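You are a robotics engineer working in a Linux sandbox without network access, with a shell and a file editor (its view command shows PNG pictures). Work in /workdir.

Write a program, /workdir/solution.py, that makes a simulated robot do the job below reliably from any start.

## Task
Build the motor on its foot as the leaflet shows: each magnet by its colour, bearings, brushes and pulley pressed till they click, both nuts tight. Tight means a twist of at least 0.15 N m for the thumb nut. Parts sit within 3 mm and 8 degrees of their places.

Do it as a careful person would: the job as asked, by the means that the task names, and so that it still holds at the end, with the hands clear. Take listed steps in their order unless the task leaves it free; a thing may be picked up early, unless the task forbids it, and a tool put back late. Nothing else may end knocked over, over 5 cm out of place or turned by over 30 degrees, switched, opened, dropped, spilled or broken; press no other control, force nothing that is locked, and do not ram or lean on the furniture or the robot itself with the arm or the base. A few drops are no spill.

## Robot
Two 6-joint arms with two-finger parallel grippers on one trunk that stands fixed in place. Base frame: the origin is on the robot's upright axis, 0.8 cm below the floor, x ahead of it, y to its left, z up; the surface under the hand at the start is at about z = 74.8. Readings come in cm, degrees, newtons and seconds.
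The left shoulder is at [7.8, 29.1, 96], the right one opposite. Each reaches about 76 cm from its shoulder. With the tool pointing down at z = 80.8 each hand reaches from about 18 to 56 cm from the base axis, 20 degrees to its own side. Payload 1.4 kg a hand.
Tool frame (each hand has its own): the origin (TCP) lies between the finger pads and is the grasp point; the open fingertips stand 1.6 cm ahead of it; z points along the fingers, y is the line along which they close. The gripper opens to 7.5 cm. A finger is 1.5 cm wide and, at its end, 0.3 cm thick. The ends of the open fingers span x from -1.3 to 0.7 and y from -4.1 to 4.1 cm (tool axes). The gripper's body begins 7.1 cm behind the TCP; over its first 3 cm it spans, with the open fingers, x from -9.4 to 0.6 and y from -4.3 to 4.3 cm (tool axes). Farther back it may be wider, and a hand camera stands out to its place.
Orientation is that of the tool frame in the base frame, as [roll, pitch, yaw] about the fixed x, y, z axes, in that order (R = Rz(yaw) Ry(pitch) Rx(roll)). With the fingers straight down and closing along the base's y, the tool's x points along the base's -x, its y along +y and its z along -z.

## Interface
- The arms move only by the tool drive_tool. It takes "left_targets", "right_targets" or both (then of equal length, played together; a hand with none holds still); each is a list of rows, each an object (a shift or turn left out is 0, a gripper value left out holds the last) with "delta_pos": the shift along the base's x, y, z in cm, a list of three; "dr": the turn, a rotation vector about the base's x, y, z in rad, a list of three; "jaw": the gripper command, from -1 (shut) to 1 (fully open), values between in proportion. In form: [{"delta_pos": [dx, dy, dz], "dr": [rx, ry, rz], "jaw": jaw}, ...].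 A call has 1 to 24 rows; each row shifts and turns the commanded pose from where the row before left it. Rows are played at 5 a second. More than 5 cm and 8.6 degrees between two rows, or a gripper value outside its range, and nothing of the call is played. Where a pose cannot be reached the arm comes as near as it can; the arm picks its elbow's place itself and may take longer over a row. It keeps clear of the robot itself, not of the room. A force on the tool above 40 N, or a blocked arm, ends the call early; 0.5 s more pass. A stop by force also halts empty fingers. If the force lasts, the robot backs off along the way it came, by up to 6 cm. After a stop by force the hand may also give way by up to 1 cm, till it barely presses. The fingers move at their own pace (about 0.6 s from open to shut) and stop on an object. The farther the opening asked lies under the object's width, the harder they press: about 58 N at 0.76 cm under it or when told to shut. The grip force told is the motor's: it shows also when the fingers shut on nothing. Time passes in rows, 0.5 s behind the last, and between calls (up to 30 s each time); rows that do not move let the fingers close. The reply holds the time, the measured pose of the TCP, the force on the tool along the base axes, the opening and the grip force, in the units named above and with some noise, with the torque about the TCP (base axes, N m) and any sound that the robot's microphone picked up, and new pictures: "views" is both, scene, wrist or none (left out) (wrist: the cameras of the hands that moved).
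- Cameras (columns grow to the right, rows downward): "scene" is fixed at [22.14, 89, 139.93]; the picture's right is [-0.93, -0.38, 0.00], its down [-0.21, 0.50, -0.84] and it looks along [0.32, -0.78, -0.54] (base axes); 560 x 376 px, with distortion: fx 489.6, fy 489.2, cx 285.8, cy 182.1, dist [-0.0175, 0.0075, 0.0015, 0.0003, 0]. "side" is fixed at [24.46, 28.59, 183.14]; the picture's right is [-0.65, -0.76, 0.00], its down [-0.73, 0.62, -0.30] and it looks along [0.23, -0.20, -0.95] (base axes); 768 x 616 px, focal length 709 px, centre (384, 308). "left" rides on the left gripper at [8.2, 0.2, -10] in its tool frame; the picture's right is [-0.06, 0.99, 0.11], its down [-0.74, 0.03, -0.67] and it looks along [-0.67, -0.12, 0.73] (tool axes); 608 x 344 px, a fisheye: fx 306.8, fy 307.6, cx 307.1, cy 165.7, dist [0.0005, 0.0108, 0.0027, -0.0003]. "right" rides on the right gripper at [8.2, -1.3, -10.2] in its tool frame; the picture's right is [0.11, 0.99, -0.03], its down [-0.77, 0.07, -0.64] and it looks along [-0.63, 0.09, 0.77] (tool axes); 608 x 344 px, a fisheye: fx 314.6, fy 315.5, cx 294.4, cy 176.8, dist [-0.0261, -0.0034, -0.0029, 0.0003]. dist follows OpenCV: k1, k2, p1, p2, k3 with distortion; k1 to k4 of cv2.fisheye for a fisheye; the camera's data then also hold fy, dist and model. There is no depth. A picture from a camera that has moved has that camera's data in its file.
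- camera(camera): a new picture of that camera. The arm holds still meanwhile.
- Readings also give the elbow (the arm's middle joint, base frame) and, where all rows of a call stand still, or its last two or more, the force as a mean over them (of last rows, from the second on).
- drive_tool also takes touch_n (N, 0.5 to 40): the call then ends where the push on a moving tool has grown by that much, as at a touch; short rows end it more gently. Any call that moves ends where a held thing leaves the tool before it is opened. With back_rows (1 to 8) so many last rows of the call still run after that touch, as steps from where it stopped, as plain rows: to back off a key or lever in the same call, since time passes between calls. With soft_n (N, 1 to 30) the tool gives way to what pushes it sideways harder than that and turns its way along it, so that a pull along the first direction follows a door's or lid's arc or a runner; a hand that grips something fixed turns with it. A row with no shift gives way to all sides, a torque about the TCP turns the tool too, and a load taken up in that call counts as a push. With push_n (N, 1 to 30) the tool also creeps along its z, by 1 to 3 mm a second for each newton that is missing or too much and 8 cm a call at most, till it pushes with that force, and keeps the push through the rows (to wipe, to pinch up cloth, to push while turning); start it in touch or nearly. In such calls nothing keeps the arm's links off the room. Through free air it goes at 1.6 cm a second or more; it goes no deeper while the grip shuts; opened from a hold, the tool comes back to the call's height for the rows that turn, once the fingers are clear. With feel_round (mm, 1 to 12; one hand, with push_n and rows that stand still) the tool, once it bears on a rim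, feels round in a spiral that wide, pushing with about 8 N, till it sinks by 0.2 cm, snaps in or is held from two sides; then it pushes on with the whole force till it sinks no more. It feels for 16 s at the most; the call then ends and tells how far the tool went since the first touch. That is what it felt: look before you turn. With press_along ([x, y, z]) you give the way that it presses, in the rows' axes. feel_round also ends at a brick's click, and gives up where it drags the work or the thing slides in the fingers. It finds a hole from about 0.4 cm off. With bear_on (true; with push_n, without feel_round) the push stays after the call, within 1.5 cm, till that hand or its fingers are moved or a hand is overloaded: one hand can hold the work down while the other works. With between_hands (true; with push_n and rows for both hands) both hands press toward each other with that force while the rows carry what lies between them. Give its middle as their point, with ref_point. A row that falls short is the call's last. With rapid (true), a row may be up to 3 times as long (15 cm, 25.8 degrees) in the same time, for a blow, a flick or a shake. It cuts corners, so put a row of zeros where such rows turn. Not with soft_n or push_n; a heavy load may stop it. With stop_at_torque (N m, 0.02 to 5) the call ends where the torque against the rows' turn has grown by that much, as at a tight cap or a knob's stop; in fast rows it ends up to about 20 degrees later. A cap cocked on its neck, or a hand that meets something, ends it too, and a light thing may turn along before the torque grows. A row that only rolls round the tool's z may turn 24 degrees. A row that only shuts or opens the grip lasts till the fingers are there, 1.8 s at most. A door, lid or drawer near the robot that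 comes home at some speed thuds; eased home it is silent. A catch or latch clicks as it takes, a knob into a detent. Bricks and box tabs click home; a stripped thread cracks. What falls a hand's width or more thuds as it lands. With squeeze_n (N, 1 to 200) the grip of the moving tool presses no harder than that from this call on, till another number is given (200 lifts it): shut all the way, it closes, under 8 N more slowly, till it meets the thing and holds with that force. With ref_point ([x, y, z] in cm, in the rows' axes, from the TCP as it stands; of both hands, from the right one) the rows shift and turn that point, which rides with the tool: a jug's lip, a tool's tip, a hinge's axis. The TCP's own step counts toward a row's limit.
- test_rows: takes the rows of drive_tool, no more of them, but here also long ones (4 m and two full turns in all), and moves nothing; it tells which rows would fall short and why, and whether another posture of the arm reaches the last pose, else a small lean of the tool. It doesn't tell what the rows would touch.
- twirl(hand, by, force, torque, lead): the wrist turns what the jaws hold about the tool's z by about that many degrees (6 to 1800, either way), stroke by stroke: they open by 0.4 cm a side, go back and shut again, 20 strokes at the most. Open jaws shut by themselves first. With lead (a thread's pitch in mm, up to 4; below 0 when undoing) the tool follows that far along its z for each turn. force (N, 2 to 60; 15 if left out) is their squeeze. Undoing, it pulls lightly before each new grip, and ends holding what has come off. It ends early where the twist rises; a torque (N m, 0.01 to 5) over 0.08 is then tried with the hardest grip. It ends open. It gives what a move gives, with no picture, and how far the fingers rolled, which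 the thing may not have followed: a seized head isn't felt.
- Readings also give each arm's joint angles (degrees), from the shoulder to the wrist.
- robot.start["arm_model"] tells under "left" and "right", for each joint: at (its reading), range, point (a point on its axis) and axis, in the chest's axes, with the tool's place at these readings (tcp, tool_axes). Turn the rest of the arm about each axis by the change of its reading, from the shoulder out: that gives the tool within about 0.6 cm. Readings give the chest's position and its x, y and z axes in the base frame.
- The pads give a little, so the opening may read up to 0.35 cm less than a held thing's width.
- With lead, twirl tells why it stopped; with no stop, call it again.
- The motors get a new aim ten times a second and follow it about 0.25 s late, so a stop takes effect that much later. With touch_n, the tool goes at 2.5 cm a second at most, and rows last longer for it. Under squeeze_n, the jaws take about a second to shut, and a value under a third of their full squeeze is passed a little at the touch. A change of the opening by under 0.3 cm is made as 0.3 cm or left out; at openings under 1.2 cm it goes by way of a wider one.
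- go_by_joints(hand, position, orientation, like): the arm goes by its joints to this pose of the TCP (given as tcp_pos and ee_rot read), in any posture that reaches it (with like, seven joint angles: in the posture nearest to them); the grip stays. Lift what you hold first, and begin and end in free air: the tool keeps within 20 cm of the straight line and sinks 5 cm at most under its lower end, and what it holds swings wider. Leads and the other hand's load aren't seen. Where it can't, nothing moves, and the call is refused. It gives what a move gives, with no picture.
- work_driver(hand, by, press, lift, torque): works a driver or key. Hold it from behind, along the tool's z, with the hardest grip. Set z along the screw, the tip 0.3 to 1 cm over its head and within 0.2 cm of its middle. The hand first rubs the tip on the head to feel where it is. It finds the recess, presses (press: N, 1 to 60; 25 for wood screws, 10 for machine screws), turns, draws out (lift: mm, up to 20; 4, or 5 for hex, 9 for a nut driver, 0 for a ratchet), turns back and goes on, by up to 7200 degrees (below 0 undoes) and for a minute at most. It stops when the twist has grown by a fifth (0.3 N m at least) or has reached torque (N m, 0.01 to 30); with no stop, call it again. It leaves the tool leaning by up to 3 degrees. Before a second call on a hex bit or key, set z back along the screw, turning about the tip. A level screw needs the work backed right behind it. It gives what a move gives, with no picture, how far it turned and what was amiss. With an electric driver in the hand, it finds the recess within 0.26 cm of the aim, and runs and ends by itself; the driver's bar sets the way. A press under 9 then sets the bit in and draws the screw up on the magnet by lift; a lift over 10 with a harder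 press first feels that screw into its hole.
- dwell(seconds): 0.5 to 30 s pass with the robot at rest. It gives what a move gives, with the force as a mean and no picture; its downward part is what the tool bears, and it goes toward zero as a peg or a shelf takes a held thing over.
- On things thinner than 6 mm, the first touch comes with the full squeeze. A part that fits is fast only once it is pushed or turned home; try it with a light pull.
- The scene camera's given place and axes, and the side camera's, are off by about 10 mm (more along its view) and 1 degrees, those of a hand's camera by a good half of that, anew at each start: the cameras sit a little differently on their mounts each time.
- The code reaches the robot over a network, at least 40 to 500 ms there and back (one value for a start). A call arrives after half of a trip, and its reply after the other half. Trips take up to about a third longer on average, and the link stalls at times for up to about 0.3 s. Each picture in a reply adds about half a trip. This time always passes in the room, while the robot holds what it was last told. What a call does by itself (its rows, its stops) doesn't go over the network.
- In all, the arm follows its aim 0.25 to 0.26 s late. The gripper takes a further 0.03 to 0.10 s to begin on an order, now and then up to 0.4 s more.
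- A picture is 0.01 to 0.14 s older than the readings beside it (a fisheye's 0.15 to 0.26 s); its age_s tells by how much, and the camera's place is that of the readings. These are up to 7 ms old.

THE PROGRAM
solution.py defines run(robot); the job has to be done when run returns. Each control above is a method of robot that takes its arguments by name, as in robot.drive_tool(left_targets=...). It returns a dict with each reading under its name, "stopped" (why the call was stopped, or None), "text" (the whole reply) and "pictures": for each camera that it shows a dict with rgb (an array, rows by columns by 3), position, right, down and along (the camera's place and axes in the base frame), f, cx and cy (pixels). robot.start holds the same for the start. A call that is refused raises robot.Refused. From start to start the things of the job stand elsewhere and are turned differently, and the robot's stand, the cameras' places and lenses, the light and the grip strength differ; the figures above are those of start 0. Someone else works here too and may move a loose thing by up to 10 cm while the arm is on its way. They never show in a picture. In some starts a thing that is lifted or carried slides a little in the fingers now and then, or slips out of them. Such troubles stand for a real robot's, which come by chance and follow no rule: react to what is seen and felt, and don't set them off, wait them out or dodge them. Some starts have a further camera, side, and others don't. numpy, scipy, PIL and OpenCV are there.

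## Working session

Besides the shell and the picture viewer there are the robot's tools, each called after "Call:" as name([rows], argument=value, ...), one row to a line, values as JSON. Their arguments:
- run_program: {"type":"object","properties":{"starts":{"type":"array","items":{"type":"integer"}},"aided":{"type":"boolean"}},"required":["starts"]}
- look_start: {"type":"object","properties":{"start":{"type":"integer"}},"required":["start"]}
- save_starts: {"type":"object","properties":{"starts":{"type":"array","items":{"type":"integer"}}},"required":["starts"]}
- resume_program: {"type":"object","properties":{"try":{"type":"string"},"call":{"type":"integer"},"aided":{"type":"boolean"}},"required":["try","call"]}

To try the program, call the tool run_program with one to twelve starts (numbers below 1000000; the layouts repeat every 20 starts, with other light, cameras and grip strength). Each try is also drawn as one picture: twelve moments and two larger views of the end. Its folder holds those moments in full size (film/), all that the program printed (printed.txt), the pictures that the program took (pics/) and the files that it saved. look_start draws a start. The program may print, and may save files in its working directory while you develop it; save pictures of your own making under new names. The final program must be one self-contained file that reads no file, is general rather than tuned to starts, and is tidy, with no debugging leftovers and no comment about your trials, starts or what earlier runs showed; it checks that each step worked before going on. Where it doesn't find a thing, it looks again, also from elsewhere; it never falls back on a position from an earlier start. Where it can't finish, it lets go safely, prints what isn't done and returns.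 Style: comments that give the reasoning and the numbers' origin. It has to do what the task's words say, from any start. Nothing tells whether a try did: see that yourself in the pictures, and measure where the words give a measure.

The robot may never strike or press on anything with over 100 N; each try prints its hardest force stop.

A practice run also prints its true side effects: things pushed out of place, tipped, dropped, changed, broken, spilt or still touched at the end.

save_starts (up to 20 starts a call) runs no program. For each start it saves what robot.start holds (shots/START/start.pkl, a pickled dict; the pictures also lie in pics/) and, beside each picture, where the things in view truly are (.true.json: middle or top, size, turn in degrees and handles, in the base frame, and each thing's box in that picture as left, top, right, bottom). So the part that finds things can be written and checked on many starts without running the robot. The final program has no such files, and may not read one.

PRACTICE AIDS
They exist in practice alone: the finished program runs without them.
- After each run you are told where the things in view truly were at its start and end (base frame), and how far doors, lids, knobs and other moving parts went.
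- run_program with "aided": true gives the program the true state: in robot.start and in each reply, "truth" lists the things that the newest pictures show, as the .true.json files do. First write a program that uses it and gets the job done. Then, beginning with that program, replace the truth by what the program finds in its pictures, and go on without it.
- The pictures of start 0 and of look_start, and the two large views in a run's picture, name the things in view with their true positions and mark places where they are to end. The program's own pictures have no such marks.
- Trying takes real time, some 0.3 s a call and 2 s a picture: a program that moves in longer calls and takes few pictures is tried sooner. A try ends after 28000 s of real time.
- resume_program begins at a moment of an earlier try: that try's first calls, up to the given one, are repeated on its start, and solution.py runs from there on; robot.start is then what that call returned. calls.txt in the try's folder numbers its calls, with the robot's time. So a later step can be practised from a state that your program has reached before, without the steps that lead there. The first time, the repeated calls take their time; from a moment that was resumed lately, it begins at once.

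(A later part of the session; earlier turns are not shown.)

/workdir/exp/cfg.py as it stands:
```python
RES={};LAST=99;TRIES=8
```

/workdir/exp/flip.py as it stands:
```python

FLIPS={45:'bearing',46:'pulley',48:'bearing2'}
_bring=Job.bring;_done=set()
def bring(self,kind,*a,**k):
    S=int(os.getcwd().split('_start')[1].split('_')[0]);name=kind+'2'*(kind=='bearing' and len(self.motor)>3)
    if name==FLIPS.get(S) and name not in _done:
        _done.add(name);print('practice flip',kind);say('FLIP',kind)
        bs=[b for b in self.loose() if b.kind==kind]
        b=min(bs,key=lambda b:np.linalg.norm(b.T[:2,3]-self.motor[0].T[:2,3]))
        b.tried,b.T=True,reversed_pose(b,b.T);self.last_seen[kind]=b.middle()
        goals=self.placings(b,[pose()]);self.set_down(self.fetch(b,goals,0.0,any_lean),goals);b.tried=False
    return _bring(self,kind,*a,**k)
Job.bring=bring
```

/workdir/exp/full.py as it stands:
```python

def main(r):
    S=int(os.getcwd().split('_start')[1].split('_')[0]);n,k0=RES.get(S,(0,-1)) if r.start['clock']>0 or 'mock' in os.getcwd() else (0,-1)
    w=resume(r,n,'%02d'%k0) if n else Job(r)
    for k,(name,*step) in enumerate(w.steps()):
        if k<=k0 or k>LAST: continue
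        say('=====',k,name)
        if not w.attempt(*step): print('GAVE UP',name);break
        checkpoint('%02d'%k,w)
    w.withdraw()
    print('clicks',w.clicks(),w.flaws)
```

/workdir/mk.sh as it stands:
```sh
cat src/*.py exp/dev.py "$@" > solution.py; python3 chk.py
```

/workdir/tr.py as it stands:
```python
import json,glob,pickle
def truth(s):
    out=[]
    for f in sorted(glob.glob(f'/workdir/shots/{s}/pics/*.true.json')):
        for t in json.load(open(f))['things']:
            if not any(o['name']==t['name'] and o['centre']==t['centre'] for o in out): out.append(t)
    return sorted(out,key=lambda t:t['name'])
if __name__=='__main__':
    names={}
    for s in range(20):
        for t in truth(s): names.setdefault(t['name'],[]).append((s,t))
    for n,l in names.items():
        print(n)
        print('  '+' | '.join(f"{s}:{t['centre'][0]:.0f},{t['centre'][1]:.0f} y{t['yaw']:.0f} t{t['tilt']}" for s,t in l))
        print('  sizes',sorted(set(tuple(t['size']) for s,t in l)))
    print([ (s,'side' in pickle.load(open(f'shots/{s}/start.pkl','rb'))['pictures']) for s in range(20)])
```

```bash
cd /workdir && ps aux --sort=-%cpu | head -5 | cut -c1-200; cat mock.py | head -70; ls -d /tmp/mock* 2>/dev/null
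```

```text
USER       PID %CPU %MEM    VSZ   RSS TTY      STAT START   TIME COMMAND
root     14804  0.7  0.0      0     0 ?        I    13:36   2:03 [kdamond.0]
"""dry run of solution.py: kinematic robot, vision stubbed. usage: mock.py START [RUN CALL]"""
import sys,os,pickle,glob
S=int(sys.argv[1]);os.makedirs(f'/tmp/mock_start{S}',exist_ok=True);sys.path.insert(0,'/workdir')
from tr import truth as _truth
exec(compile(open('/workdir/solution.py').read(),'/workdir/solution.py','exec'));os.chdir(f'/tmp/mock_start{S}')
if os.path.exists('say.txt'):os.remove('say.txt')
def band(q): return (FRICTION*Arm.loads(0,q)).sum(0)
class Mock:
    class Refused(Exception):pass
    def __init__(s):
        s.start=pickle.load(open(f'/workdir/shots/{S%20}/start.pkl','rb'));s.start['truth']=_truth(S%20)
        s.k={x:Kinematics(s.start,x) for x in('left','right')};s.q={x:np.array(s.start[x+'_joint angles'])[[0,1,3,4,5,6]] for x in s.k}
        s.c={x:s.k[x].forward(s.q[x]) for x in s.k};s.w={x:7.5 for x in s.k};s.t=0
    def reply(s,text=''):
        o=dict(stopped=None,text=text,clock=s.t,pictures={})
        for x,k in s.k.items():
            T=k.forward(s.q[x]);o.update({x+'_tcp_pos':T[:3,3],x+'_ee_rot':Rotation.from_matrix(T[:3,:3]).as_euler('xyz',True),x+'_joint angles':np.insert(s.q[x],2,0),x+'_grip_width':s.w[x],x+'_grip_force':0,x+'_contact_force':[0,0,0],x+'_wrist_torque':[0,0,0]})
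        return o
    def drive_tool(s,**k):
        text=''
        for x in s.k:
            rows=k.get(x+'_targets',[]);assert len(rows)<=24
            for r in rows:
                assert np.linalg.norm(r['delta_pos'])<=5 and np.linalg.norm(r['dr'])<=.15,r
                s.c[x]=moved(s.c[x],np.r_[r['dr'],r['delta_pos']]);c,m=s.k[x].solve(s.c[x]);s.t+=.2
                if m<0:text='out of reach'
                s.q[x]=np.clip(s.q[x],c-band(c),c+band(c))
                if 'jaw' in r: s.w[x]=max((r['jaw']+1)*3.75,EXPECT.pop(x,0) if r['jaw']<-.99 else 0)
        s.t+=.7;return s.reply(text)
    def camera(s,camera): return dict(stopped=None,text='',pictures={camera:s.start['pictures'][camera]})
    def __getattr__(s,n): return lambda **k:s.reply()
EXPECT={};M=Mock()
_vi=View.__init__
def vi(s,arm,p): _vi(s,arm,p);s.q=arm.q;s.T=s.predicted()
View.__init__=vi
def reg(s,v,hidden=None): v.information=np.linalg.inv(v.doubt());v.patches=50
Table.register=reg
def align(profiles,pivot,basis,offset,search,zoom=0): return np.zeros(basis.shape[1]),np.eye(basis.shape[1])*.01,.5,1.
def cal(s,arms,views): s.z=[t for t in M.start['truth'] if t['name']=='motor foot'][0]['foot_top_z'][0];s.weight+=1
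Table.calibrate=cal
def find_mount(a,v):pass
_pick=Worker.pinch
def pk(s,g,*a,**k): EXPECT[g.arm.side]=g.width-.05;return _pick(s,g,*a,**k)
Worker.pinch=pk
_rs=restore
def restore(p):
    o=_rs(p);w=o[0] if isinstance(o,tuple) else o
    for a in w.arms: M.q[a.side]=a.q.copy();M.c[a.side]=M.k[a.side].forward(a.command);M.w[a.side]=a.width
    return o
def checkpoint(*a):pass
def snap(*a):pass
if os.path.exists('/workdir/exp/mockx.py'):exec(open('/workdir/exp/mockx.py').read())
pickle.dump=lambda *a:0
run(M);L=open('say.txt').read().split('\n');print('\n'.join(l[:170] for l in L[-int(os.environ.get('N',8)):]))
/tmp/mock_out.txt
/tmp/mock_start0
/tmp/mock_start1
/tmp/mock_start10
/tmp/mock_start11
/tmp/mock_start12
/tmp/mock_start13
/tmp/mock_start14
/tmp/mock_start15
/tmp/mock_start18
/tmp/mock_start19
/tmp/mock_start2
/tmp/mock_start27
/tmp/mock_start3
/tmp/mock_start37
/tmp/mock_start4
/tmp/mock_start5
/tmp/mock_start6
/tmp/mock_start7
/tmp/mock_start8
/tmp/mock_start9
```

```bash
cd /workdir && for s in 19 2; do grep -E "=====|FAIL|CRASH" /tmp/mock_start$s/say.txt | cut -c1-110 | tail -6; done; pkill -f mock.py; sh mk.sh exp/aid.py exp/full.py exp/cfg.py exp/flip.py
```

```text
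#1662 t2618 ===== 14 tightening the nuts
#2443 t4006 FAILURE the nut doesn't come tight ['tighten_nuts', 'tn', 'turn_nut'] <ring [47.2 -17.6] y-5 t0 [7
#3104 t5185 FAILURE the nut doesn't come tight ['tighten_nuts', 'tn', 'turn_nut'] <ring [47.2 -17.6] y-5 t0 [7
#3765 t6363 FAILURE the nut doesn't come tight ['tighten_nuts', 'tn', 'turn_nut'] <ring [47.2 -17.6] y-5 t0 [7
#4427 t7543 FAILURE the nut doesn't come tight ['tighten_nuts', 'tn', 'turn_nut'] <ring [47.2 -17.6] y-5 t0 [7
#5088 t8720 FAILURE the nut doesn't come tight ['tighten_nuts', 'tn', 'turn_nut'] <ring [47.2 -17.6] y-5 t0 [7
#1648 t2600 ===== 14 tightening the nuts
#2425 t3990 FAILURE the nut doesn't come tight ['tighten_nuts', 'tn', 'turn_nut'] <ring [44.5 -20.9] y-28 t0 [
#3093 t5183 FAILURE the nut doesn't come tight ['tighten_nuts', 'tn', 'turn_nut'] <ring [44.5 -20.9] y-28 t0 [
#3761 t6380 FAILURE the nut doesn't come tight ['tighten_nuts', 'tn', 'turn_nut'] <ring [44.5 -20.9] y-28 t0 [
#4427 t7572 FAILURE the nut doesn't come tight ['tighten_nuts', 'tn', 'turn_nut'] <ring [44.5 -20.9] y-28 t0 [
#5096 t8771 FAILURE the nut doesn't come tight ['tighten_nuts', 'tn', 'turn_nut'] <ring [44.5 -20.9] y-28 t0 [
```

Call:
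run_program(starts=[44,45,46,48,71,75,76,80,81], aided=true)

```text
start 44: the program ran to its end; ended at 3585 s after 2101 calls; force stops 0; side effects: none; picture: runs/037_start44/film.png
truly, at the start (base frame, cm): motor foot middle [52.2, 15.8, 79.1], turned -85.0 degrees; copper armature middle [49.4, 3.0, 79.8], turned -55.0 degrees; brass spacer middle [32.4, -14.0, 74.6], turned 146.0 degrees; steel motor can middle [57.6, 38.4, 77.4], turned 117.0 degrees; end shield middle [61.7, 27.4, 74.9], turned -114.0 degrees; cooling fan middle [36.4, 39.9, 75.2], turned -42.0 degrees; ball bearing middle [35.0, 0.8, 74.6], turned -107.0 degrees; red magnet middle [47.5, -15.5, 75.0], turned 43.0 degrees; blue magnet middle [43.3, 33.3, 75.0], turned 100.0 degrees; ball bearing middle [47.9, -9.5, 74.6], turned -115.0 degrees; yellow carbon brush middle [62.6, 10.8, 74.6], turned 75.0 degrees; yellow carbon brush middle [60.7, -11.9, 76.5], turned 106.0 degrees; thumb nut middle [34.8, -6.2, 74.9], turned 67.0 degrees; thumb nut middle [45.4, 50.8, 74.9], turned 44.0 degrees; black pulley middle [38.9, 13.4, 74.9], turned 160.0 degrees; parts block middle [59.0, -7.0, 75.4], turned -71.0 degrees
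truly, at the end (base frame, cm): motor foot middle [35.1, 6.4, 79.1], turned -9.0 degrees; copper armature middle [35.1, 6.4, 81.7], turned -55.0 degrees; brass spacer middle [35.1, 6.4, 81.7], turned 97.0 degrees; steel motor can middle [35.1, 6.4, 79.0], turned 68.0 degrees; end shield middle [35.1, 6.4, 82.9], turned 171.0 degrees; cooling fan middle [35.1, 6.4, 84.9], turned -136.0 degrees; ball bearing middle [35.1, 6.4, 83.5], turned -124.0 degrees; red magnet middle [34.9, 4.7, 78.1], turned -8.0 degrees; blue magnet middle [35.4, 8.2, 78.1], turned -9.0 degrees; ball bearing middle [35.1, 6.4, 76.4], turned -62.0 degrees; yellow carbon brush middle [34.8, 4.4, 82.9], turned 171.0 degrees; yellow carbon brush middle [35.4, 8.3, 82.9], turned 170.0 degrees; thumb nut middle [39.1, 5.8, 83.7], turned -131.0 degrees; thumb nut middle [31.2, 7.0, 83.7], turned 136.0 degrees; black pulley middle [35.1, 6.4, 86.7], turned -121.0 degrees
Trouble: the foot slipped out.
Trouble: the fingers missed the red magnet.
Trouble: the red magnet slipped out.
Trouble: the blue magnet isn't where it was.
clicks 7 []

start 45: the program ran to its end; ended at 2979 s after 1965 calls; force stops 0; side effects: none; picture: runs/037_start45/film.png
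truly, at the start (base frame, cm): motor foot middle [57.8, -8.1, 78.2], turned -93.0 degrees; copper armature middle [64.2, 2.3, 78.8], turned 172.0 degrees; brass spacer middle [45.9, -7.4, 74.1], turned -150.0 degrees; steel motor can middle [51.2, 18.9, 76.6], turned 160.0 degrees; end shield middle [36.5, 10.0, 74.3], turned -24.0 degrees; cooling fan middle [40.2, -4.7, 74.7], turned 163.0 degrees; ball bearing middle [47.5, -11.7, 74.1], turned -97.0 degrees; red magnet middle [69.1, 11.3, 74.4], turned -85.0 degrees; blue magnet middle [58.3, 38.4, 74.4], turned 65.0 degrees; ball bearing middle [50.1, -17.8, 74.1], turned 143.0 degrees; yellow carbon brush middle [65.0, -20.7, 74.1], turned -56.0 degrees; yellow carbon brush middle [68.7, -26.3, 74.1], turned 73.0 degrees; thumb nut middle [52.6, 29.2, 74.3], turned -46.0 degrees; thumb nut middle [51.9, -39.8, 74.3], turned -62.0 degrees; black pulley middle [54.8, -35.2, 74.4], turned -80.0 degrees; parts block middle [53.8, -23.3, 74.9], turned -138.0 degrees
truly, at the end (base frame, cm): motor foot middle [37.5, 0.1, 78.2], turned 172.0 degrees; copper armature middle [37.5, 0.2, 80.5], turned -133.0 degrees; brass spacer middle [37.5, 0.1, 80.6], turned -146.0 degrees; steel motor can middle [37.5, 0.2, 78.1], turned 110.0 degrees; end shield middle [37.4, 0.2, 81.6], turned -8.0 degrees; cooling fan middle [37.4, 0.2, 83.5], turned -152.0 degrees; ball bearing middle [37.4, 0.2, 82.2], turned -114.0 degrees; red magnet middle [37.7, 1.7, 77.3], turned 174.0 degrees; blue magnet middle [37.3, -1.5, 77.3], turned 172.0 degrees; ball bearing middle [37.5, 0.1, 75.7], turned 169.0 degrees; yellow carbon brush middle [37.2, -1.6, 81.6], turned 172.0 degrees; yellow carbon brush middle [37.7, 2.0, 81.6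], turned -9.0 degrees; thumb nut middle [33.9, 0.6, 82.4], turned -17.0 degrees; thumb nut middle [41.1, -0.4, 82.4], turned 55.0 degrees; black pulley middle [37.5, 0.2, 85.1], turned -10.0 degrees; parts block middle [53.8, -23.3, 74.9], turned -138.0 degrees
practice flip bearing
Trouble: the bearing isn't where it was.
clicks 7 []

start 46: the program ran to its end; ended at 4854 s after 2547 calls; force stops 0; side effects: none; picture: runs/037_start46/film.png
truly, at the start (base frame, cm): motor foot middle [50.8, 13.2, 78.0], turned -122.0 degrees; copper armature middle [66.9, 5.4, 78.7], turned 155.0 degrees; brass spacer middle [54.2, 29.8, 73.5], turned 173.0 degrees; steel motor can middle [65.0, 15.2, 76.3], turned 98.0 degrees; end shield middle [54.3, 45.3, 73.8], turned -133.0 degrees; cooling fan middle [33.8, 35.7, 74.1], turned -73.0 degrees; ball bearing middle [38.7, 4.2, 73.5], turned 58.0 degrees; red magnet middle [45.4, 27.5, 73.9], turned -107.0 degrees; blue magnet middle [60.1, 31.2, 73.9], turned -129.0 degrees; ball bearing middle [27.1, -0.2, 73.5], turned 63.0 degrees; yellow carbon brush middle [65.6, -11.3, 73.5], turned -22.0 degrees; yellow carbon brush middle [63.6, -19.4, 73.5], turned 126.0 degrees; thumb nut middle [54.0, -25.1, 73.8], turned 58.0 degrees; thumb nut middle [57.4, -30.2, 73.8], turned -13.0 degrees; black pulley middle [29.8, 45.0, 73.9], turned 160.0 degrees
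truly, at the end (base frame, cm): motor foot middle [37.5, 0.1, 78.0], turned -170.0 degrees; copper armature middle [37.4, 0.1, 80.5], turned -127.0 degrees; brass spacer middle [37.5, 0.1, 80.5], turned -137.0 degrees; steel motor can middle [37.4, 0.1, 77.9], turned 105.0 degrees; end shield middle [37.4, 0.1, 81.7], turned -171.0 degrees; cooling fan middle [37.4, 0.1, 83.7], turned -168.0 degrees; ball bearing middle [37.4, 0.1, 82.3], turned 47.0 degrees; red magnet middle [37.2, 1.8, 77.0], turned -169.0 degrees; blue magnet middle [37.8, -1.6, 77.0], turned -170.0 degrees; ball bearing middle [37.5, 0.1, 75.3], turned -7.0 degrees; yellow carbon brush middle [37.1, 2.1, 81.7], turned 9.0 degrees; yellow carbon brush middle [37.7, -1.8, 81.7], turned -170.0 degrees; thumb nut middle [33.6, -0.6, 82.5], turned 97.0 degrees; thumb nut middle [41.4, 0.8, 82.5], turned -9.0 degrees; black pulley middle [37.4, 0.1, 85.4], turned 83.0 degrees
Trouble: the blue magnet isn't where it was.
practice flip pulley
Trouble: the pulley isn't where it was.
Trouble: the pulley doesn't click.
Trouble: the fingers missed the pulley.
Trouble: the pulley doesn't click.
Trouble: the fingers missed the pulley.
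Trouble: no pulley is found.
Trouble: the pulley doesn't click.
Trouble: the fingers missed the pulley.
GAVE UP the pulley
clicks 6 []

start 48: the program ran to its end; ended at 3546 s after 2073 calls; force stops 0; side effects: none; picture: runs/037_start48/film.png
truly, at the start (base frame, cm): motor foot middle [56.9, -5.8, 79.5], turned -126.0 degrees; copper armature middle [45.3, -15.1, 80.2], turned 80.0 degrees; brass spacer middle [53.3, 8.7, 75.1], turned -103.0 degrees; steel motor can middle [40.8, 31.7, 77.8], turned -108.0 degrees; end shield middle [45.1, 14.8, 75.3], turned -83.0 degrees; cooling fan middle [52.3, -40.3, 75.7], turned -138.0 degrees; ball bearing middle [52.0, -20.2, 75.1], turned -180.0 degrees; red magnet middle [60.8, 36.4, 75.4], turned 126.0 degrees; blue magnet middle [59.3, 24.5, 75.4], turned 37.0 degrees; ball bearing middle [32.3, -14.7, 75.1], turned -75.0 degrees; yellow carbon brush middle [55.0, -33.0, 75.1], turned -138.0 degrees; yellow carbon brush middle [66.9, -34.8, 75.1], turned 140.0 degrees; thumb nut middle [50.5, -27.1, 75.3], turned 113.0 degrees; thumb nut middle [64.2, 7.5, 75.3], turned 138.0 degrees; black pulley middle [40.9, 3.8, 75.4], turned 54.0 degrees
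truly, at the end (base frame, cm): motor foot middle [35.4, 0.0, 79.5], turned 179.0 degrees; copper armature middle [35.4, 0.1, 82.0], turned 118.0 degrees; steel motor can middle [35.4, 0.0, 79.4], turned -154.0 degrees; end shield middle [35.4, 0.1, 83.2], turned -2.0 degrees; cooling fan middle [35.4, 0.1, 85.2], turned -5.0 degrees; ball bearing middle [35.4, 0.1, 83.8], turned 138.0 degrees; red magnet middle [35.5, 1.8, 78.5], turned 178.0 degrees; blue magnet middle [35.4, -1.7, 78.5], turned 178.0 degrees; yellow carbon brush middle [35.3, -1.9, 83.2], turned 179.0 degrees; yellow carbon brush middle [35.5, 2.1, 83.2], turned -1.0 degrees; thumb nut middle [31.5, 0.1, 84.0], turned -155.0 degrees; thumb nut middle [39.4, -0.1, 84.0], turned 156.0 degrees; black pulley middle [35.4, 0.1, 87.0], turned 13.0 degrees; parts block middle [63.3, -22.9, 75.9], turned -86.0 degrees
Trouble: the bearing isn't where it was.
Trouble: the red magnet slipped out.
Trouble: the blue magnet slipped out.
practice flip bearing
Trouble: the bearing didn't stay where it was set down.
clicks 7 []

start 71: the program ran to its end; ended at 3142 s after 1818 calls; force stops 0; side effects: none; picture: runs/037_start71/film.png
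truly, at the start (base frame, cm): motor foot middle [49.1, 15.6, 78.2], turned -1.0 degrees; copper armature middle [35.1, -1.8, 78.9], turned -85.0 degrees; brass spacer middle [42.6, 3.3, 73.7], turned 43.0 degrees; steel motor can middle [51.4, 37.3, 76.5], turned -136.0 degrees; end shield middle [45.3, 55.7, 73.9], turned 138.0 degrees; cooling fan middle [35.7, -8.3, 74.3], turned -71.0 degrees; ball bearing middle [48.8, -10.8, 73.7], turned -155.0 degrees; red magnet middle [35.6, 17.7, 74.0], turned -124.0 degrees; blue magnet middle [41.6, 30.2, 74.0], turned 42.0 degrees; ball bearing middle [45.7, -19.9, 73.7], turned -93.0 degrees; yellow carbon brush middle [65.1, 3.1, 73.7], turned 70.0 degrees; yellow carbon brush middle [55.5, -9.9, 73.7], turned -12.0 degrees; thumb nut middle [32.5, 35.1, 73.9], turned 135.0 degrees; thumb nut middle [41.7, -22.2, 73.9], turned -179.0 degrees; black pulley middle [29.2, 24.2, 74.0], turned -80.0 degrees
truly, at the end (base frame, cm): motor foot middle [33.0, 12.2, 78.2], turned -32.0 degrees; copper armature middle [33.0, 12.2, 80.8], turned -166.0 degrees; brass spacer middle [33.0, 12.2, 80.9], turned 92.0 degrees; steel motor can middle [33.0, 12.2, 78.2], turned -130.0 degrees; end shield middle [33.0, 12.2, 82.1], turned 148.0 degrees; cooling fan middle [33.0, 12.2, 84.1], turned -149.0 degrees; ball bearing middle [33.0, 12.2, 75.5], turned -145.0 degrees; red magnet middle [32.1, 10.7, 77.2], turned -32.0 degrees; blue magnet middle [34.0, 13.7, 77.2], turned -32.0 degrees; ball bearing middle [33.0, 12.2, 82.7], turned -46.0 degrees; yellow carbon brush middle [34.1, 13.9, 82.1], turned -32.0 degrees; yellow carbon brush middle [31.9, 10.5, 82.1], turned 148.0 degrees; thumb nut middle [36.5, 10.1, 82.9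], turned -26.0 degrees; thumb nut middle [29.6, 14.4, 82.9], turned 174.0 degrees; black pulley middle [33.0, 12.2, 85.9], turned -179.0 degrees
clicks 7 []

start 75: the program ran to its end; ended at 3714 s after 2083 calls; force stops 0; side effects: none; picture: runs/037_start75/film.png
truly, at the start (base frame, cm): motor foot middle [53.8, 0.2, 78.8], turned -56.0 degrees; copper armature middle [61.1, 20.4, 79.5], turned -14.0 degrees; brass spacer middle [40.8, -11.8, 74.3], turned -159.0 degrees; steel motor can middle [34.3, 19.3, 77.1], turned 105.0 degrees; end shield middle [35.2, -7.0, 74.6], turned 73.0 degrees; cooling fan middle [38.3, 36.1, 74.9], turned -82.0 degrees; ball bearing middle [50.5, -22.0, 74.3], turned -82.0 degrees; red magnet middle [44.2, 21.5, 74.7], turned -49.0 degrees; blue magnet middle [38.3, 27.7, 74.7], turned -17.0 degrees; ball bearing middle [42.0, -24.4, 74.3], turned -18.0 degrees; yellow carbon brush middle [58.6, -12.0, 74.9], turned -42.0 degrees; yellow carbon brush middle [59.8, -21.9, 76.2], turned 96.0 degrees; thumb nut middle [46.1, -8.6, 74.6], turned 1.0 degrees; thumb nut middle [42.5, -0.7, 74.6], turned 165.0 degrees; black pulley middle [56.2, 36.2, 74.6], turned 164.0 degrees; parts block middle [59.3, -16.7, 75.1], turned -84.0 degrees
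truly, at the end (base frame, cm): motor foot middle [32.3, 5.7, 78.8], turned -2.0 degrees; copper armature middle [32.3, 5.7, 81.3], turned -53.0 degrees; brass spacer middle [32.3, 5.7, 81.4], turned -113.0 degrees; steel motor can middle [32.3, 5.7, 78.7], turned 81.0 degrees; end shield middle [32.3, 5.7, 82.6], turned 178.0 degrees; cooling fan middle [32.3, 5.7, 84.6], turned -129.0 degrees; ball bearing middle [32.3, 5.7, 83.1], turned -59.0 degrees; red magnet middle [32.3, 4.0, 77.8], turned -1.0 degrees; blue magnet middle [32.4, 7.5, 77.8], turned -4.0 degrees; ball bearing middle [32.3, 5.7, 76.1], turned -41.0 degrees; yellow carbon brush middle [32.4, 7.7, 82.6], turned -3.0 degrees; yellow carbon brush middle [32.2, 3.7, 82.6], turned 177.0 degrees; thumb nut middle [36.3, 5.6, 83.4], turned 110.0 degrees; thumb nut middle [28.3, 5.9, 83.4], turned 15.0 degrees; black pulley middle [32.3, 5.7, 86.4], turned -127.0 degrees; parts block middle [60.3, -17.5, 75.1], turned -86.0 degrees
Trouble: the arms are in each other's way.
Trouble: the arms are in each other's way.
Trouble: the nut has come off its stud.
clicks 7 []

start 76: the program ran to its end; ended at 2832 s after 1728 calls; force stops 0; side effects: none; picture: runs/037_start76/film.png
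truly, at the start (base frame, cm): motor foot middle [52.2, -8.4, 79.0], turned 105.0 degrees; copper armature middle [36.6, -3.7, 79.7], turned 94.0 degrees; brass spacer middle [51.4, -44.9, 74.4], turned 85.0 degrees; steel motor can middle [42.7, 33.4, 77.3], turned 146.0 degrees; end shield middle [67.7, 8.0, 74.7], turned 92.0 degrees; cooling fan middle [61.4, 11.5, 75.1], turned 58.0 degrees; ball bearing middle [48.6, -25.0, 74.4], turned 157.0 degrees; red magnet middle [40.4, 7.5, 74.8], turned -176.0 degrees; blue magnet middle [53.6, 5.0, 74.8], turned -103.0 degrees; ball bearing middle [35.0, -28.1, 74.4], turned -65.0 degrees; yellow carbon brush middle [58.9, -25.3, 76.4], turned 116.0 degrees; yellow carbon brush middle [60.8, -29.2, 76.4], turned 110.0 degrees; thumb nut middle [38.4, -40.3, 74.7], turned 41.0 degrees; thumb nut middle [33.1, -10.4, 74.7], turned -118.0 degrees; black pulley middle [66.9, 37.3, 74.8], turned 11.0 degrees; parts block middle [58.5, -24.5, 75.3], turned -64.0 degrees
truly, at the end (base frame, cm): motor foot middle [36.2, 0.2, 79.0], turned 173.0 degrees; copper armature middle [36.2, 0.2, 81.6], turned 115.0 degrees; brass spacer middle [36.2, 0.2, 81.7], turned -100.0 degrees; steel motor can middle [36.2, 0.2, 79.0], turned 98.0 degrees; end shield middle [36.1, 0.2, 82.9], turned -7.0 degrees; cooling fan middle [36.1, 0.2, 84.9], turned 44.0 degrees; ball bearing middle [36.2, 0.2, 76.2], turned -165.0 degrees; red magnet middle [36.4, 1.9, 78.0], turned 176.0 degrees; blue magnet middle [36.0, -1.6, 78.0], turned 171.0 degrees; ball bearing middle [36.1, 0.2, 83.5], turned -85.0 degrees; yellow carbon brush middle [36.4, 2.2, 82.9], turned 172.0 degrees; yellow carbon brush middle [35.9, -1.9, 82.9], turned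 170.0 degrees; thumb nut middle [40.2, -0.3, 83.7], turned 100.0 degrees; thumb nut middle [32.1, 0.6, 83.7], turned 147.0 degrees; black pulley middle [36.2, 0.2, 86.8], turned 58.0 degrees; parts block middle [58.3, -24.6, 75.3], turned -64.0 degrees
Trouble: the red magnet isn't where it was.
Trouble: the arms are in each other's way.
clicks 7 []

start 80: the program ran to its end; ended at 2655 s after 1633 calls; force stops 0; side effects: none; picture: runs/037_start80/film.png
truly, at the start (base frame, cm): motor foot middle [56.0, 5.6, 79.5], turned -121.0 degrees; copper armature middle [43.8, -2.1, 80.2], turned 1.0 degrees; brass spacer middle [51.8, -12.3, 75.2], turned -32.0 degrees; steel motor can middle [57.6, 37.4, 77.9], turned -99.0 degrees; end shield middle [34.4, 6.6, 75.5], turned -11.0 degrees; cooling fan middle [68.2, 47.6, 75.8], turned 114.0 degrees; ball bearing middle [47.2, -9.5, 75.2], turned -47.0 degrees; red magnet middle [37.0, 17.5, 77.0], turned -90.0 degrees; blue magnet middle [66.6, 17.4, 75.6], turned 10.0 degrees; ball bearing middle [47.1, -19.1, 75.2], turned -102.0 degrees; yellow carbon brush middle [67.9, -7.0, 75.2], turned 21.0 degrees; yellow carbon brush middle [59.2, -24.3, 75.2], turned 62.0 degrees; thumb nut middle [52.2, -20.5, 75.5], turned -167.0 degrees; thumb nut middle [41.8, -18.5, 75.5], turned 65.0 degrees; black pulley middle [30.8, 21.4, 75.5], turned -92.0 degrees; parts block middle [59.7, -11.5, 76.0], turned -87.0 degrees
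truly, at the end (base frame, cm): motor foot middle [34.9, 0.0, 79.5], turned -163.0 degrees; copper armature middle [34.9, 0.0, 82.0], turned 37.0 degrees; brass spacer middle [34.9, 0.0, 82.0], turned -76.0 degrees; steel motor can middle [34.9, 0.0, 79.4], turned -147.0 degrees; end shield middle [34.9, 0.0, 83.1], turned 16.0 degrees; cooling fan middle [34.9, 0.0, 85.1], turned -21.0 degrees; ball bearing middle [34.9, 0.0, 76.9], turned 7.0 degrees; blue magnet middle [35.4, -1.6, 78.6], turned -163.0 degrees; ball bearing middle [34.9, 0.0, 83.7], turned -73.0 degrees; yellow carbon brush middle [34.3, 1.8, 83.1], turned 17.0 degrees; yellow carbon brush middle [35.4, -1.9, 83.1], turned -165.0 degrees; thumb nut middle [38.6, 1.1, 83.9], turned 137.0 degrees; thumb nut middle [31.2, -1.1, 83.9], turned -106.0 degrees; black pulley middle [34.9, 0.0, 86.8], turned 147.0 degrees
clicks 7 []

start 81: the program ran to its end; ended at 3298 s after 1760 calls; force stops 0; side effects: none; picture: runs/037_start81/film.png
truly, at the start (base frame, cm): motor foot middle [54.9, -9.0, 78.1], turned -102.0 degrees; copper armature middle [38.0, -29.0, 78.8], turned -38.0 degrees; brass spacer middle [35.5, -38.9, 73.7], turned -147.0 degrees; steel motor can middle [43.1, -5.1, 76.4], turned -51.0 degrees; end shield middle [64.3, 6.6, 73.9], turned -54.0 degrees; cooling fan middle [59.6, 25.0, 74.3], turned -93.0 degrees; ball bearing middle [37.8, -13.1, 73.7], turned -141.0 degrees; red magnet middle [63.9, -9.7, 74.0], turned -59.0 degrees; blue magnet middle [42.0, -41.0, 74.0], turned -70.0 degrees; ball bearing middle [49.4, -32.6, 73.7], turned 49.0 degrees; yellow carbon brush middle [61.3, -23.8, 74.3], turned -130.0 degrees; yellow carbon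 brush middle [59.7, -32.8, 75.5], turned 80.0 degrees; thumb nut middle [34.3, -35.0, 73.9], turned 80.0 degrees; thumb nut middle [39.2, 4.9, 73.9], turned 130.0 degrees; black pulley middle [50.8, 9.6, 74.0], turned -120.0 degrees; parts block middle [60.6, -27.9, 74.5], turned -100.0 degrees
truly, at the end (base frame, cm): motor foot middle [35.3, -4.0, 78.1], turned -177.0 degrees; copper armature middle [35.3, -4.0, 80.6], turned -21.0 degrees; brass spacer middle [35.3, -4.0, 80.6], turned 8.0 degrees; steel motor can middle [35.3, -4.0, 78.0], turned -104.0 degrees; end shield middle [35.3, -4.0, 81.8], turned 3.0 degrees; cooling fan middle [35.3, -4.0, 83.7], turned -132.0 degrees; ball bearing middle [35.3, -4.0, 75.4], turned -91.0 degrees; red magnet middle [35.2, -2.3, 77.1], turned -178.0 degrees; blue magnet middle [35.4, -5.7, 77.1], turned -178.0 degrees; ball bearing middle [35.3, -4.0, 82.3], turned 118.0 degrees; yellow carbon brush middle [35.2, -2.0, 81.7], turned 4.0 degrees; yellow carbon brush middle [35.4, -5.9, 81.7], turned -174.0 degrees; thumb nut middle [39.2, -3.8, 82.6], turned -115.0 degrees; thumb nut middle [31.4, -4.2, 82.6], turned -100.0 degrees; black pulley middle [35.3, -4.0, 85.5], turned -140.0 degrees; parts block middle [60.4, -28.0, 74.5], turned -100.0 degrees
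Trouble: the blue magnet isn't where it was.
Trouble: the blue magnet slipped out.
clicks 7 []
```

```bash
cd /workdir; cat sy.sh; for s in 45 48; do echo S$s; awk '/FLIP/{f=1} f&&n<26{print;n++}' runs/037_start$s/say.txt | cut -c1-170; done
```

```text
# sy.sh RUN START [grep] : compact say.txt ; env A,B = call range, T tail, C columns
cat runs/$(printf %03d $1)_start$2/say.txt | grep -v '^    ' | awk -v a=${A:-0} -v b=${B:-99999} '{n=substr($1,2)+0; if(n>=a&&n<=b)print}' | sed 's/ t[0-9]* / /; s/  */ /g; s/\[ /[/g; s/ \]/]/g; s/\(\.[0-9][0-9]\)[0-9]*/\1/g; s/\b0\././g' | grep -E "${3:-.}" | cut -c1-${C:-150} | tail -${T:-70}
S45
#147 t289 FLIP bearing
#147 t289 turn over 104 True
#147 t289 fetch bearing hops 1 cost 3.9 5.3s
#151 t307 pick bearing right lean 47 open 4.0 [ 0.   -0.04 -0.02  0.  ] sup 0.44
#158 t315   refit [-0.01  0.   -0.  ] err [ 0.04  0.15 -0.18] [ 0.05 -0.03  0.07]
#160 t316   width 2.07 2.24 skew 0 moved [-0.   -0.03  0.09 -0.  ] sup 0.46
#164 t326   weight 0.1 hold change [ 0.62  8.25 -0.83 -0.05  0.    0.41] sup 0.63 98 [0.46 0.61 0.35 0.44 0.26 1.36]
#167 t333   down [-0.17  1.44 -0.03 -0.6  -0.17 -0.25]
#170 t336   rests [-0.44 -0.82  1.29 -0.  ] sup 0.33 <ring [45.3 -31.3] y-157 t0 [73.7 74.5]> <ring [30.3 -10.9] y95 t0 [73.7 74.5]>
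#170 t336 fetch bearing hops 2 cost 5.9 1.6s
#174 t352 pick bearing left lean 44 open 4.0 [-0.08 -0.85 -0.61  0.  ] sup 0.13
#174 t352 FAILURE the bearing isn't where it was ['fit_lower_bearing', 'bring', 'fetch', 'pinch'] <foot [37.6 -0.4] y179 t0 [73.7 82.7]> <ture [64.2 2.3] y172 t0 [73.7 84
#185 t377 motor at [37.84 -0.8 ] 179 sup 0.50 size 0.942 0.999 <foot [37.6 -0.4] y179 t0 [73.7 82.7]>
#185 t377 LOOK AGAIN bearing ['bearing'] [ 29.69 -11.49  73.33]
#194 t403 found
#194 t403 found beari[ 30.5 -11.4]1/0.68
#194 t403 fetch bearing hops 1 cost 4.2 0.8s
#198 t418 pick bearing right lean 7 open 4.0 [-0.01  0.    0.02 -0.01] sup 0.49
#206 t426   refit [-0.01 -0.   -0.01] err [ 0.06  0.04 -0.18] [0.03 0.02 0.  ]
#208 t428   width 2.07 2.24 skew -0 moved [-0.03 -0.03  0.03  0.  ] sup 0.46
#216 t449   weight 0.1 hold change [ 0.   -3.5   0.02 -0.05  0.03 -0.01] sup 0.45 107 [0.59 0.69 0.69 0.22 0.09 0.26]
#216 t449   vague 0.075
#225 t458   aimed 1.4 [-0.    0.05  0.  ] h 0.38 [ 0.13  0.51 -0.02]
#227 t461   enter (0, 0) at [-0.06  0.01 -0.18]
#240 t479   touch at [0.02 0.06 0.09]
#246 t486   TEXT ['heard: snap'] ['heard']
S48
#1006 t1724 FLIP bearing
#1006 t1724 turn over 104 True
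#1006 t1724 fetch bearing hops 1 cost 4.3 5.6s
#1009 t1735 pick bearing right lean 47 open 3.4 [-0.    0.    0.   -0.01] sup 0.42
#1015 t1743   refit [-0.03 -0.02  0.01] err [-0.1  -0.07 -0.18] [-0.01 -0.    0.08]
#1017 t1744   width 2.27 2.40 skew 0 moved [ 0.   -0.16  0.02 -0.16] sup 0.43
#1021 t1756   weight 0.1 hold change [ 0.05  1.33 -0.08 -0.03 -0.03 -0.  ] sup 0.39 108 [0.33 0.68 0.35 0.26 0.16 1.33]
#1024 t1761   down [-0.18  1.35  0.25 -0.49  0.09 -0.21]
#1027 t1765   rests [ 0.34 -0.04  0.73 -0.  ] sup 0.23 <ring [37.4 -14.5] y87 t0 [74.7 75.5]> <ring [35.4 0.0] y8 t0 [76.4 77.2]>
#1027 t1765 FAILURE the bearing didn't stay where it was set down ['fit_upper_bearing', 'onto_shaft', 'bring', 'fetch', 'set_down'] <foot [35.4 0.0] y179 t0 [74.7 84.3]> 
#1038 t1787 motor at [35.57 -0.07] 179 sup 0.45 size 1.009 0.998 <foot [35.4 0.0] y179 t0 [74.7 84.3]>
#1038 t1787 LOOK AGAIN bearing ['bearing'] [ 37.44 -15.19  74.44]
#1047 t1817 found
#1047 t1817 found beari[ 37.6 -14.6]1/0.62
#1047 t1817 fetch bearing hops 1 cost 2.8 0.6s
#1052 t1836 pick bearing right lean 9 open 4.2 [ 0.01 -0.02  0.01 -0.01] sup 0.52
#1061 t1846   refit [ 0.   -0.01 -0.01] err [ 0.06 -0.   -0.22] [ 0.03  0.01 -0.02]
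#1063 t1847   width 2.3 2.40 skew 0 moved [ 0.01 -0.    0.02  0.01] sup 0.46
#1070 t1863   weight 0.1 hold change [ 0.03 -4.73 -0.02 -0.11 -0.    0.01] sup 0.43 132 [0.51 0.53 0.69 0.12 0.13 0.18]
#1070 t1863   vague 0.061
#1070 t1863   armature [ 0.31  0.34  0.    0.01 -0.   -0.  ] sup 0.55 [ 0.34 -0.31]
#1088 t1879   aimed 1.4 [-0.04 -0.03  0.  ] h 0.53 [-0.07 -0.14  0.  ]
#1090 t1882   enter (0, 0) at [-0.14 -0.08 -0.6 ]
#1092 t1885   sunk to [0.01 0.   3.07]
#1095 t1894   sunk to [-0.01 -0.05  1.34]
#1098 t1903   sunk to [-0.03 -0.06 -0.12]
```

```bash
cd /workdir && awk '/FLIP/{f=1} f{print}' runs/037_start46/say.txt | grep -v "vague\|found$\|refit\|weight" | cut -c1-190 | head -120
```

```text
#1822 t3241 FLIP pulley
#1822 t3241 turn over 104 False
#1822 t3241 fetch pulley hops 2 cost 6.7 2.6s
#1825 t3255 pick pulley left lean 27 open 4.2 [ 0.   -0.01 -0.02  0.01] sup 0.55
#1833 t3265   width 2.26 2.43 skew 0 moved [ 0.    0.02 -0.01  0.01] sup 0.48
#1841 t3289   down [ 0.37  0.19 -0.04 -0.07  0.2  -0.02]
#1844 t3293   rests [-0.03  0.21  0.18  0.  ] sup 0.50 <lley [35.9 -13.8] y9 t0 [73.1 74.6]>
#1844 t3293 turn over 111 True
#1844 t3293 fetch pulley hops 1 cost 4.1 4.5s
#1850 t3316 pick pulley right lean 43 open 4.2 [ 0.03  0.02  0.02 -0.01] sup 0.49
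#1861 t3330   width 2.29 2.43 skew 0 moved [ 0.    0.02 -0.01 -0.01] sup 0.38
#1868 t3349   down [-0.4   1.12  0.06 -0.39 -0.11  0.05]
#1871 t3353   rests [-0.28  0.09 -0.84 -0.01] sup 0.36 <lley [35.5 -15.2] y-165 t90 [72.9 75.8]>
#1871 t3353 fetch pulley hops 3 cost 9.1 1.1s
#1874 t3365 pick pulley right lean 16 open 4.2 [-0.   -0.01  0.02 -0.01] sup 0.54
#1884 t3378   width 2.26 2.43 skew 0 moved [ 0.08  0.11  0.03 -0.  ] sup 0.23
#1891 t3396   down [-0.67  0.93 -0.12 -0.42 -0.2  -0.04]
#1894 t3400   rests [-0.05 -0.54 -0.66 -0.  ] sup 0.52 <lley [34.8 -15.1] y41 t90 [72.7 76.1]>
#1894 t3400 fetch pulley hops 2 cost 7.3 1.1s
#1896 t3406 pick pulley right lean -24 open 4.2 [-0.01 -0.01  0.01 -0.01] sup 0.27
#1896 t3406 FAILURE the pulley isn't where it was ['fit_pulley', 'onto_shaft', 'bring', 'fetch', 'pinch'] <foot [37.5 0.1] y-170 t0 [73.1 82.8]> <ture [37.5 0.1] y-126 t0 [75.0 86.0]> <acer 
#1906 t3429 motor at [37.66  0.36] -170 sup 0.42 size 1.012 1.000 <foot [37.5 0.1] y-170 t0 [73.1 82.8]>
#1906 t3429 LOOK AGAIN pulley ['pulley'] [ 35.02 -14.86  73.13]
#1915 t3459 found pulle[ 35.  -14.9]0/0.52
#1915 t3459 fetch pulley hops 2 cost 5.8 1.7s
#1918 t3472 pick pulley right lean -20 open 4.2 [ 0.01  0.01 -0.01 -0.01] sup 0.33
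#1928 t3484   width 2.26 2.43 skew -0 moved [ 0.    0.07  0.07 -0.  ] sup 0.33
#1935 t3503   down [-0.86  0.43 -0.23 -0.35 -0.37 -0.08]
#1938 t3507   rests [-0.   -0.05  0.04 -0.02] sup 0.51 <lley [35.4 -14.6] y16 t180 [73.1 74.6]>
#1938 t3507 fetch pulley hops 1 cost 3.2 0.4s
#1940 t3511 pick pulley right lean 7 open 4.2 [ 0.   -0.05  0.01 -0.  ] sup 0.54
#1949 t3522   width 2.26 2.43 skew -0 moved [ 0.01  0.03  0.09 -0.01] sup 0.43
#1956 t3542   armature [-0.01  0.05  0.    0.    0.   -0.  ] sup 0.45 [0.05 0.01]
#1970 t3557   aimed 1.8 [-0.01 -0.03  0.  ] h 0.46 [ 0.4  -0.56 -0.01]
#1972 t3560   enter (0, 0) at [-0.04 -0.04 -1.02]
#1974 t3563   sunk to [-0.04 -0.06 -0.3 ]
#1983 t3578   press 29 [-1.6 -0.9 25.7] [-0.31 -0.24 -0.6 ]
#1991 t3599   touch at [-0.12 -0.05 -0.21]
#2001 t3614   press 32 [-3.  -1.5 28. ] [-0.2  -0.18 -0.81]
#2017 t3637   touch at [-0.06 -0.06 -0.27]
#2027 t3652   press 32 [ 1.1  1.2 28.2] [-0.19 -0.18 -0.69]
#2046 t3678   touch at [ 0.    0.01 -0.07]
#2056 t3693   press 32 [-2.3 -3.3 27.2] [-0.35 -0.32 -0.96]
#2058 t3698 FAILURE the pulley doesn't click ['fit_pulley', 'click_home'] <foot [37.5 0.1] y-170 t0 [73.1 82.8]> <ture [37.4 0.1] y-126 t0 [75.0 86.0]> <acer [37.5 0.1] y-137 t0 [80.1 81.0]>
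#2069 t3722 motor at [37.64  0.33] -170 sup 0.42 size 1.012 0.997 <foot [37.5 0.1] y-170 t0 [73.1 82.8]>
#2069 t3722 turn over 62 True
#2069 t3722 fetch pulley hops 1 cost 5.0 0.5s
#2072 t3743 pick pulley left lean -74 open 3.4 [ 0.   -0.03  0.31 -0.05] sup 0.61
#2100 t3774   width 0.0 2.43 skew -0 moved [ 0.01  0.04  0.03 -0.05] sup 0.60
#2102 t3779 FAILURE the fingers missed the pulley ['fit_pulley', 'onto_shaft', 'bring', 'bring', 'fetch', 'pinch', 'feel_hold'] <foot [37.5 0.1] y-170 t0 [73.1 82.8]> <ture [37.4 0.1] y-126 
#2113 t3803 motor at [37.65  0.34] -170 sup 0.41 size 1.012 1.000 <foot [37.5 0.1] y-170 t0 [73.1 82.8]>
#2113 t3803 LOOK AGAIN pulley ['pulley'] [37.62  0.71 73.13]
#2123 t3838 perched pulley [('0.48', array([37.57,  0.33, 85.36]), np.float64(0.9998531079962946), True, np.True_)] <lley [37.4 0.1] y80 t180 [84.7 86.1]>
#2123 t3838 fetch pulley hops 1 cost 3.0 0.5s
#2126 t3870 pick pulley right lean 8 open 4.2 [-0.04  0.02  0.   -0.01] sup 0.47
#2134 t3880   width 2.26 2.43 skew 0 moved [ 0.   -0.    0.03  0.01] sup 0.27
#2141 t3890   armature [-0.16 -0.17  0.   -0.    0.   -0.  ] sup 0.43 [-0.17  0.16]
#2160 t3913   aimed 1.4 [0.04 0.01 0.  ] h 0.45 [ 0.08 -0.58 -0.01]
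#2162 t3916   enter (0, 0) at [-0.01 -0.02 -0.35]
#2164 t3920   sunk to [-0.08 -0.01 -0.09]
#2173 t3935   press 29 [ 1.2  2.2 27.3] [-0.33 -0.21 -0.73]
#2199 t3972   touch at [-0.05 -0.   -0.1 ]
#2209 t3987   press 32 [-3.4 -3.1 26.5] [-0.25 -0.16 -0.91]
#2218 t4004   touch at [-0.01 -0.   -0.09]
#2228 t4018   press 32 [-1.  -1.  27.5] [-0.24 -0.17 -0.77]
#2237 t4034   touch at [-0.03 -0.01 -0.18]
#2247 t4049   press 32 [ 0.6 -0.5 28. ] [-0.29 -0.18 -0.72]
#2249 t4054 FAILURE the pulley doesn't click ['fit_pulley', 'click_home'] <foot [37.5 0.1] y-170 t0 [73.1 82.8]> <ture [37.4 0.1] y-127 t0 [75.0 86.0]> <acer [37.5 0.1] y-137 t0 [80.1 81.0]>
#2260 t4080 motor at [37.63  0.34] -170 sup 0.41 size 1.012 0.999 <foot [37.5 0.1] y-170 t0 [73.1 82.8]>
#2260 t4080 turn over 62 True
#2260 t4080 fetch pulley hops 1 cost 3.8 0.7s
#2262 t4096 pick pulley left lean -60 open 4.2 [ 0.01  0.01  0.25 -0.04] sup 0.64
#2267 t4102   width 0.0 2.43 skew 0 moved [ 0.   -0.04  0.02 -0.04] sup 0.57
#2269 t4107 FAILURE the fingers missed the pulley ['fit_pulley', 'onto_shaft', 'bring', 'bring', 'fetch', 'pinch', 'feel_hold'] <foot [37.5 0.1] y-170 t0 [73.1 82.8]> <ture [37.4 0.1] y-127 
#2279 t4130 motor at [37.63  0.34] -170 sup 0.39 size 1.012 1.000 <foot [37.5 0.1] y-170 t0 [73.1 82.8]>
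#2279 t4130 LOOK AGAIN pulley ['pulley'] [37.57  0.65 73.13]
#2287 t4162 perched pulley [('0.05', array([36.46, -8.02, 86.12]), np.float64(0.07809065132047481), True, np.False_)] <lley [37.4 0.1] y80 t180 [84.7 86.1]>
#2287 t4162 LOOK AGAIN ['pulley'] None
#2329 t4295 LOOK AGAIN pulley ['pulley'] [ 88.19 -44.81  73.13]
#2334 t4328 perched pulley [('0.07', array([ 90.17, -44.32,  73.62]), np.float64(-0.5858087210110777), True, np.True_)] <lley [37.4 0.1] y80 t180 [84.7 86.1]>
#2334 t4328 LOOK AGAIN pulley ['pulley'] [ 17.69 -40.81  73.13]
#2336 t4352   TEXT ['left hand out of reach, approached as far as the arm can: row 10 (row 10: the arm would meet the other arm; short by 2.8 cm and 3.0 degrees)'] ['left hand out of reach, 
#2341 t4370   TEXT ['left hand out of reach, approached as far as the arm can: row 4 (row 4: the arm would meet the other arm; short by 1.1 cm and 2.0 degrees)'] ['left hand out of reach, ap
#2343 t4374 perched pulley [('0.21', array([ 13.03, -47.93,  78.68]), np.float64(0.45505048049940705), True, np.False_)] <lley [37.4 0.1] y80 t180 [84.7 86.1]>
#2343 t4374 LOOK AGAIN pulley ['pulley'] [37.57  0.65 73.13]
#2352 t4412 perched pulley [('0.12', array([37.41,  0.8 , 87.12]), np.float64(-0.4951782643339426), True, np.True_)] <lley [37.4 0.1] y80 t180 [84.7 86.1]>
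#2352 t4412 LOOK AGAIN pulley ['pulley'] [37.63  0.34 73.13]
#2361 t4455 perched pulley [('0.22', array([37.51,  0.3 , 85.36]), np.float64(-0.42490555806619695), False, np.True_)] <lley [37.4 0.1] y80 t180 [84.7 86.1]>
#2361 t4455 FAILURE no pulley is found ['fit_pulley', 'onto_shaft', 'bring', 'bring'] <foot [37.5 0.1] y-170 t0 [73.1 82.8]> <ture [37.4 0.1] y-127 t0 [75.0 86.0]> <acer [37.5 0.1] y-137 t0 
#2374 t4508 motor at [37.64  0.33] -170 sup 0.41 size 1.012 0.999 <foot [37.5 0.1] y-170 t0 [73.1 82.8]>
#2374 t4508 LOOK AGAIN pulley ['pulley'] [37.57  0.65 73.13]
#2384 t4546 perched pulley [('0.43', array([37.59,  0.32, 85.4 ]), np.float64(0.9999414509197629), True, np.True_)] <lley [37.4 0.1] y80 t180 [84.7 86.1]>
#2384 t4546 fetch pulley hops 1 cost 3.0 0.5s
#2388 t4585 pick pulley right lean 8 open 4.2 [ 0.02 -0.03 -0.01 -0.01] sup 0.49
#2396 t4596   width 2.26 2.43 skew 0 moved [ 0.01 -0.01  0.07 -0.01] sup 0.35
#2404 t4612   armature [-0.    0.04  0.    0.    0.    0.  ] sup 0.54 [0.04 0.  ]
#2425 t4634   aimed 1.8 [-0.06 -0.01  0.  ] h 0.45 [ 0.12 -0.56 -0.01]
#2427 t4637   enter (0, 0) at [-0.07 -0.02 -0.78]
#2429 t4640   sunk to [-0.07 -0.06 -0.21]
#2438 t4655   press 29 [ 0.2  0.3 25.9] [-0.38 -0.15 -0.59]
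#2460 t4688   touch at [-0.04 -0.09 -0.26]
#2470 t4702   press 32 [-2.1 -1.8 26.8] [-0.35 -0.21 -0.93]
#2479 t4719   touch at [-0.01 -0.01  0.01]
#2489 t4733   press 32 [ 1.2  0.7 28. ] [-0.35 -0.29 -0.84]
#2499 t4751   touch at [-0.07 -0.05 -0.2 ]
#2509 t4766   press 32 [ 1.4 -0.2 28.1] [-0.27 -0.18 -0.76]
#2511 t4771 FAILURE the pulley doesn't click ['fit_pulley', 'click_home'] <foot [37.5 0.1] y-170 t0 [73.1 82.8]> <ture [37.4 0.1] y-127 t0 [75.0 86.0]> <acer [37.5 0.1] y-137 t0 [80.1 81.0]>
#2522 t4794 motor at [37.62  0.34] -170 sup 0.42 size 1.012 0.997 <foot [37.5 0.1] y-170 t0 [73.1 82.8]>
#2522 t4794 turn over 62 True
#2522 t4794 fetch pulley hops 1 cost 3.8 0.5s
#2524 t4814 pick pulley left lean -65 open 4.2 [ 0.01 -0.06  0.31 -0.04] sup 0.63
#2536 t4828   width 0.0 2.43 skew 0 moved [ 0.   -0.03  0.02 -0.04] sup 0.58
#2538 t4833 FAILURE the fingers missed the pulley ['fit_pulley', 'onto_shaft', 'bring', 'bring', 'fetch', 'pinch', 'feel_hold'] <foot [37.5 0.1] y-170 t0 [73.1 82.8]> <ture [37.4 0.1] y-127 
```

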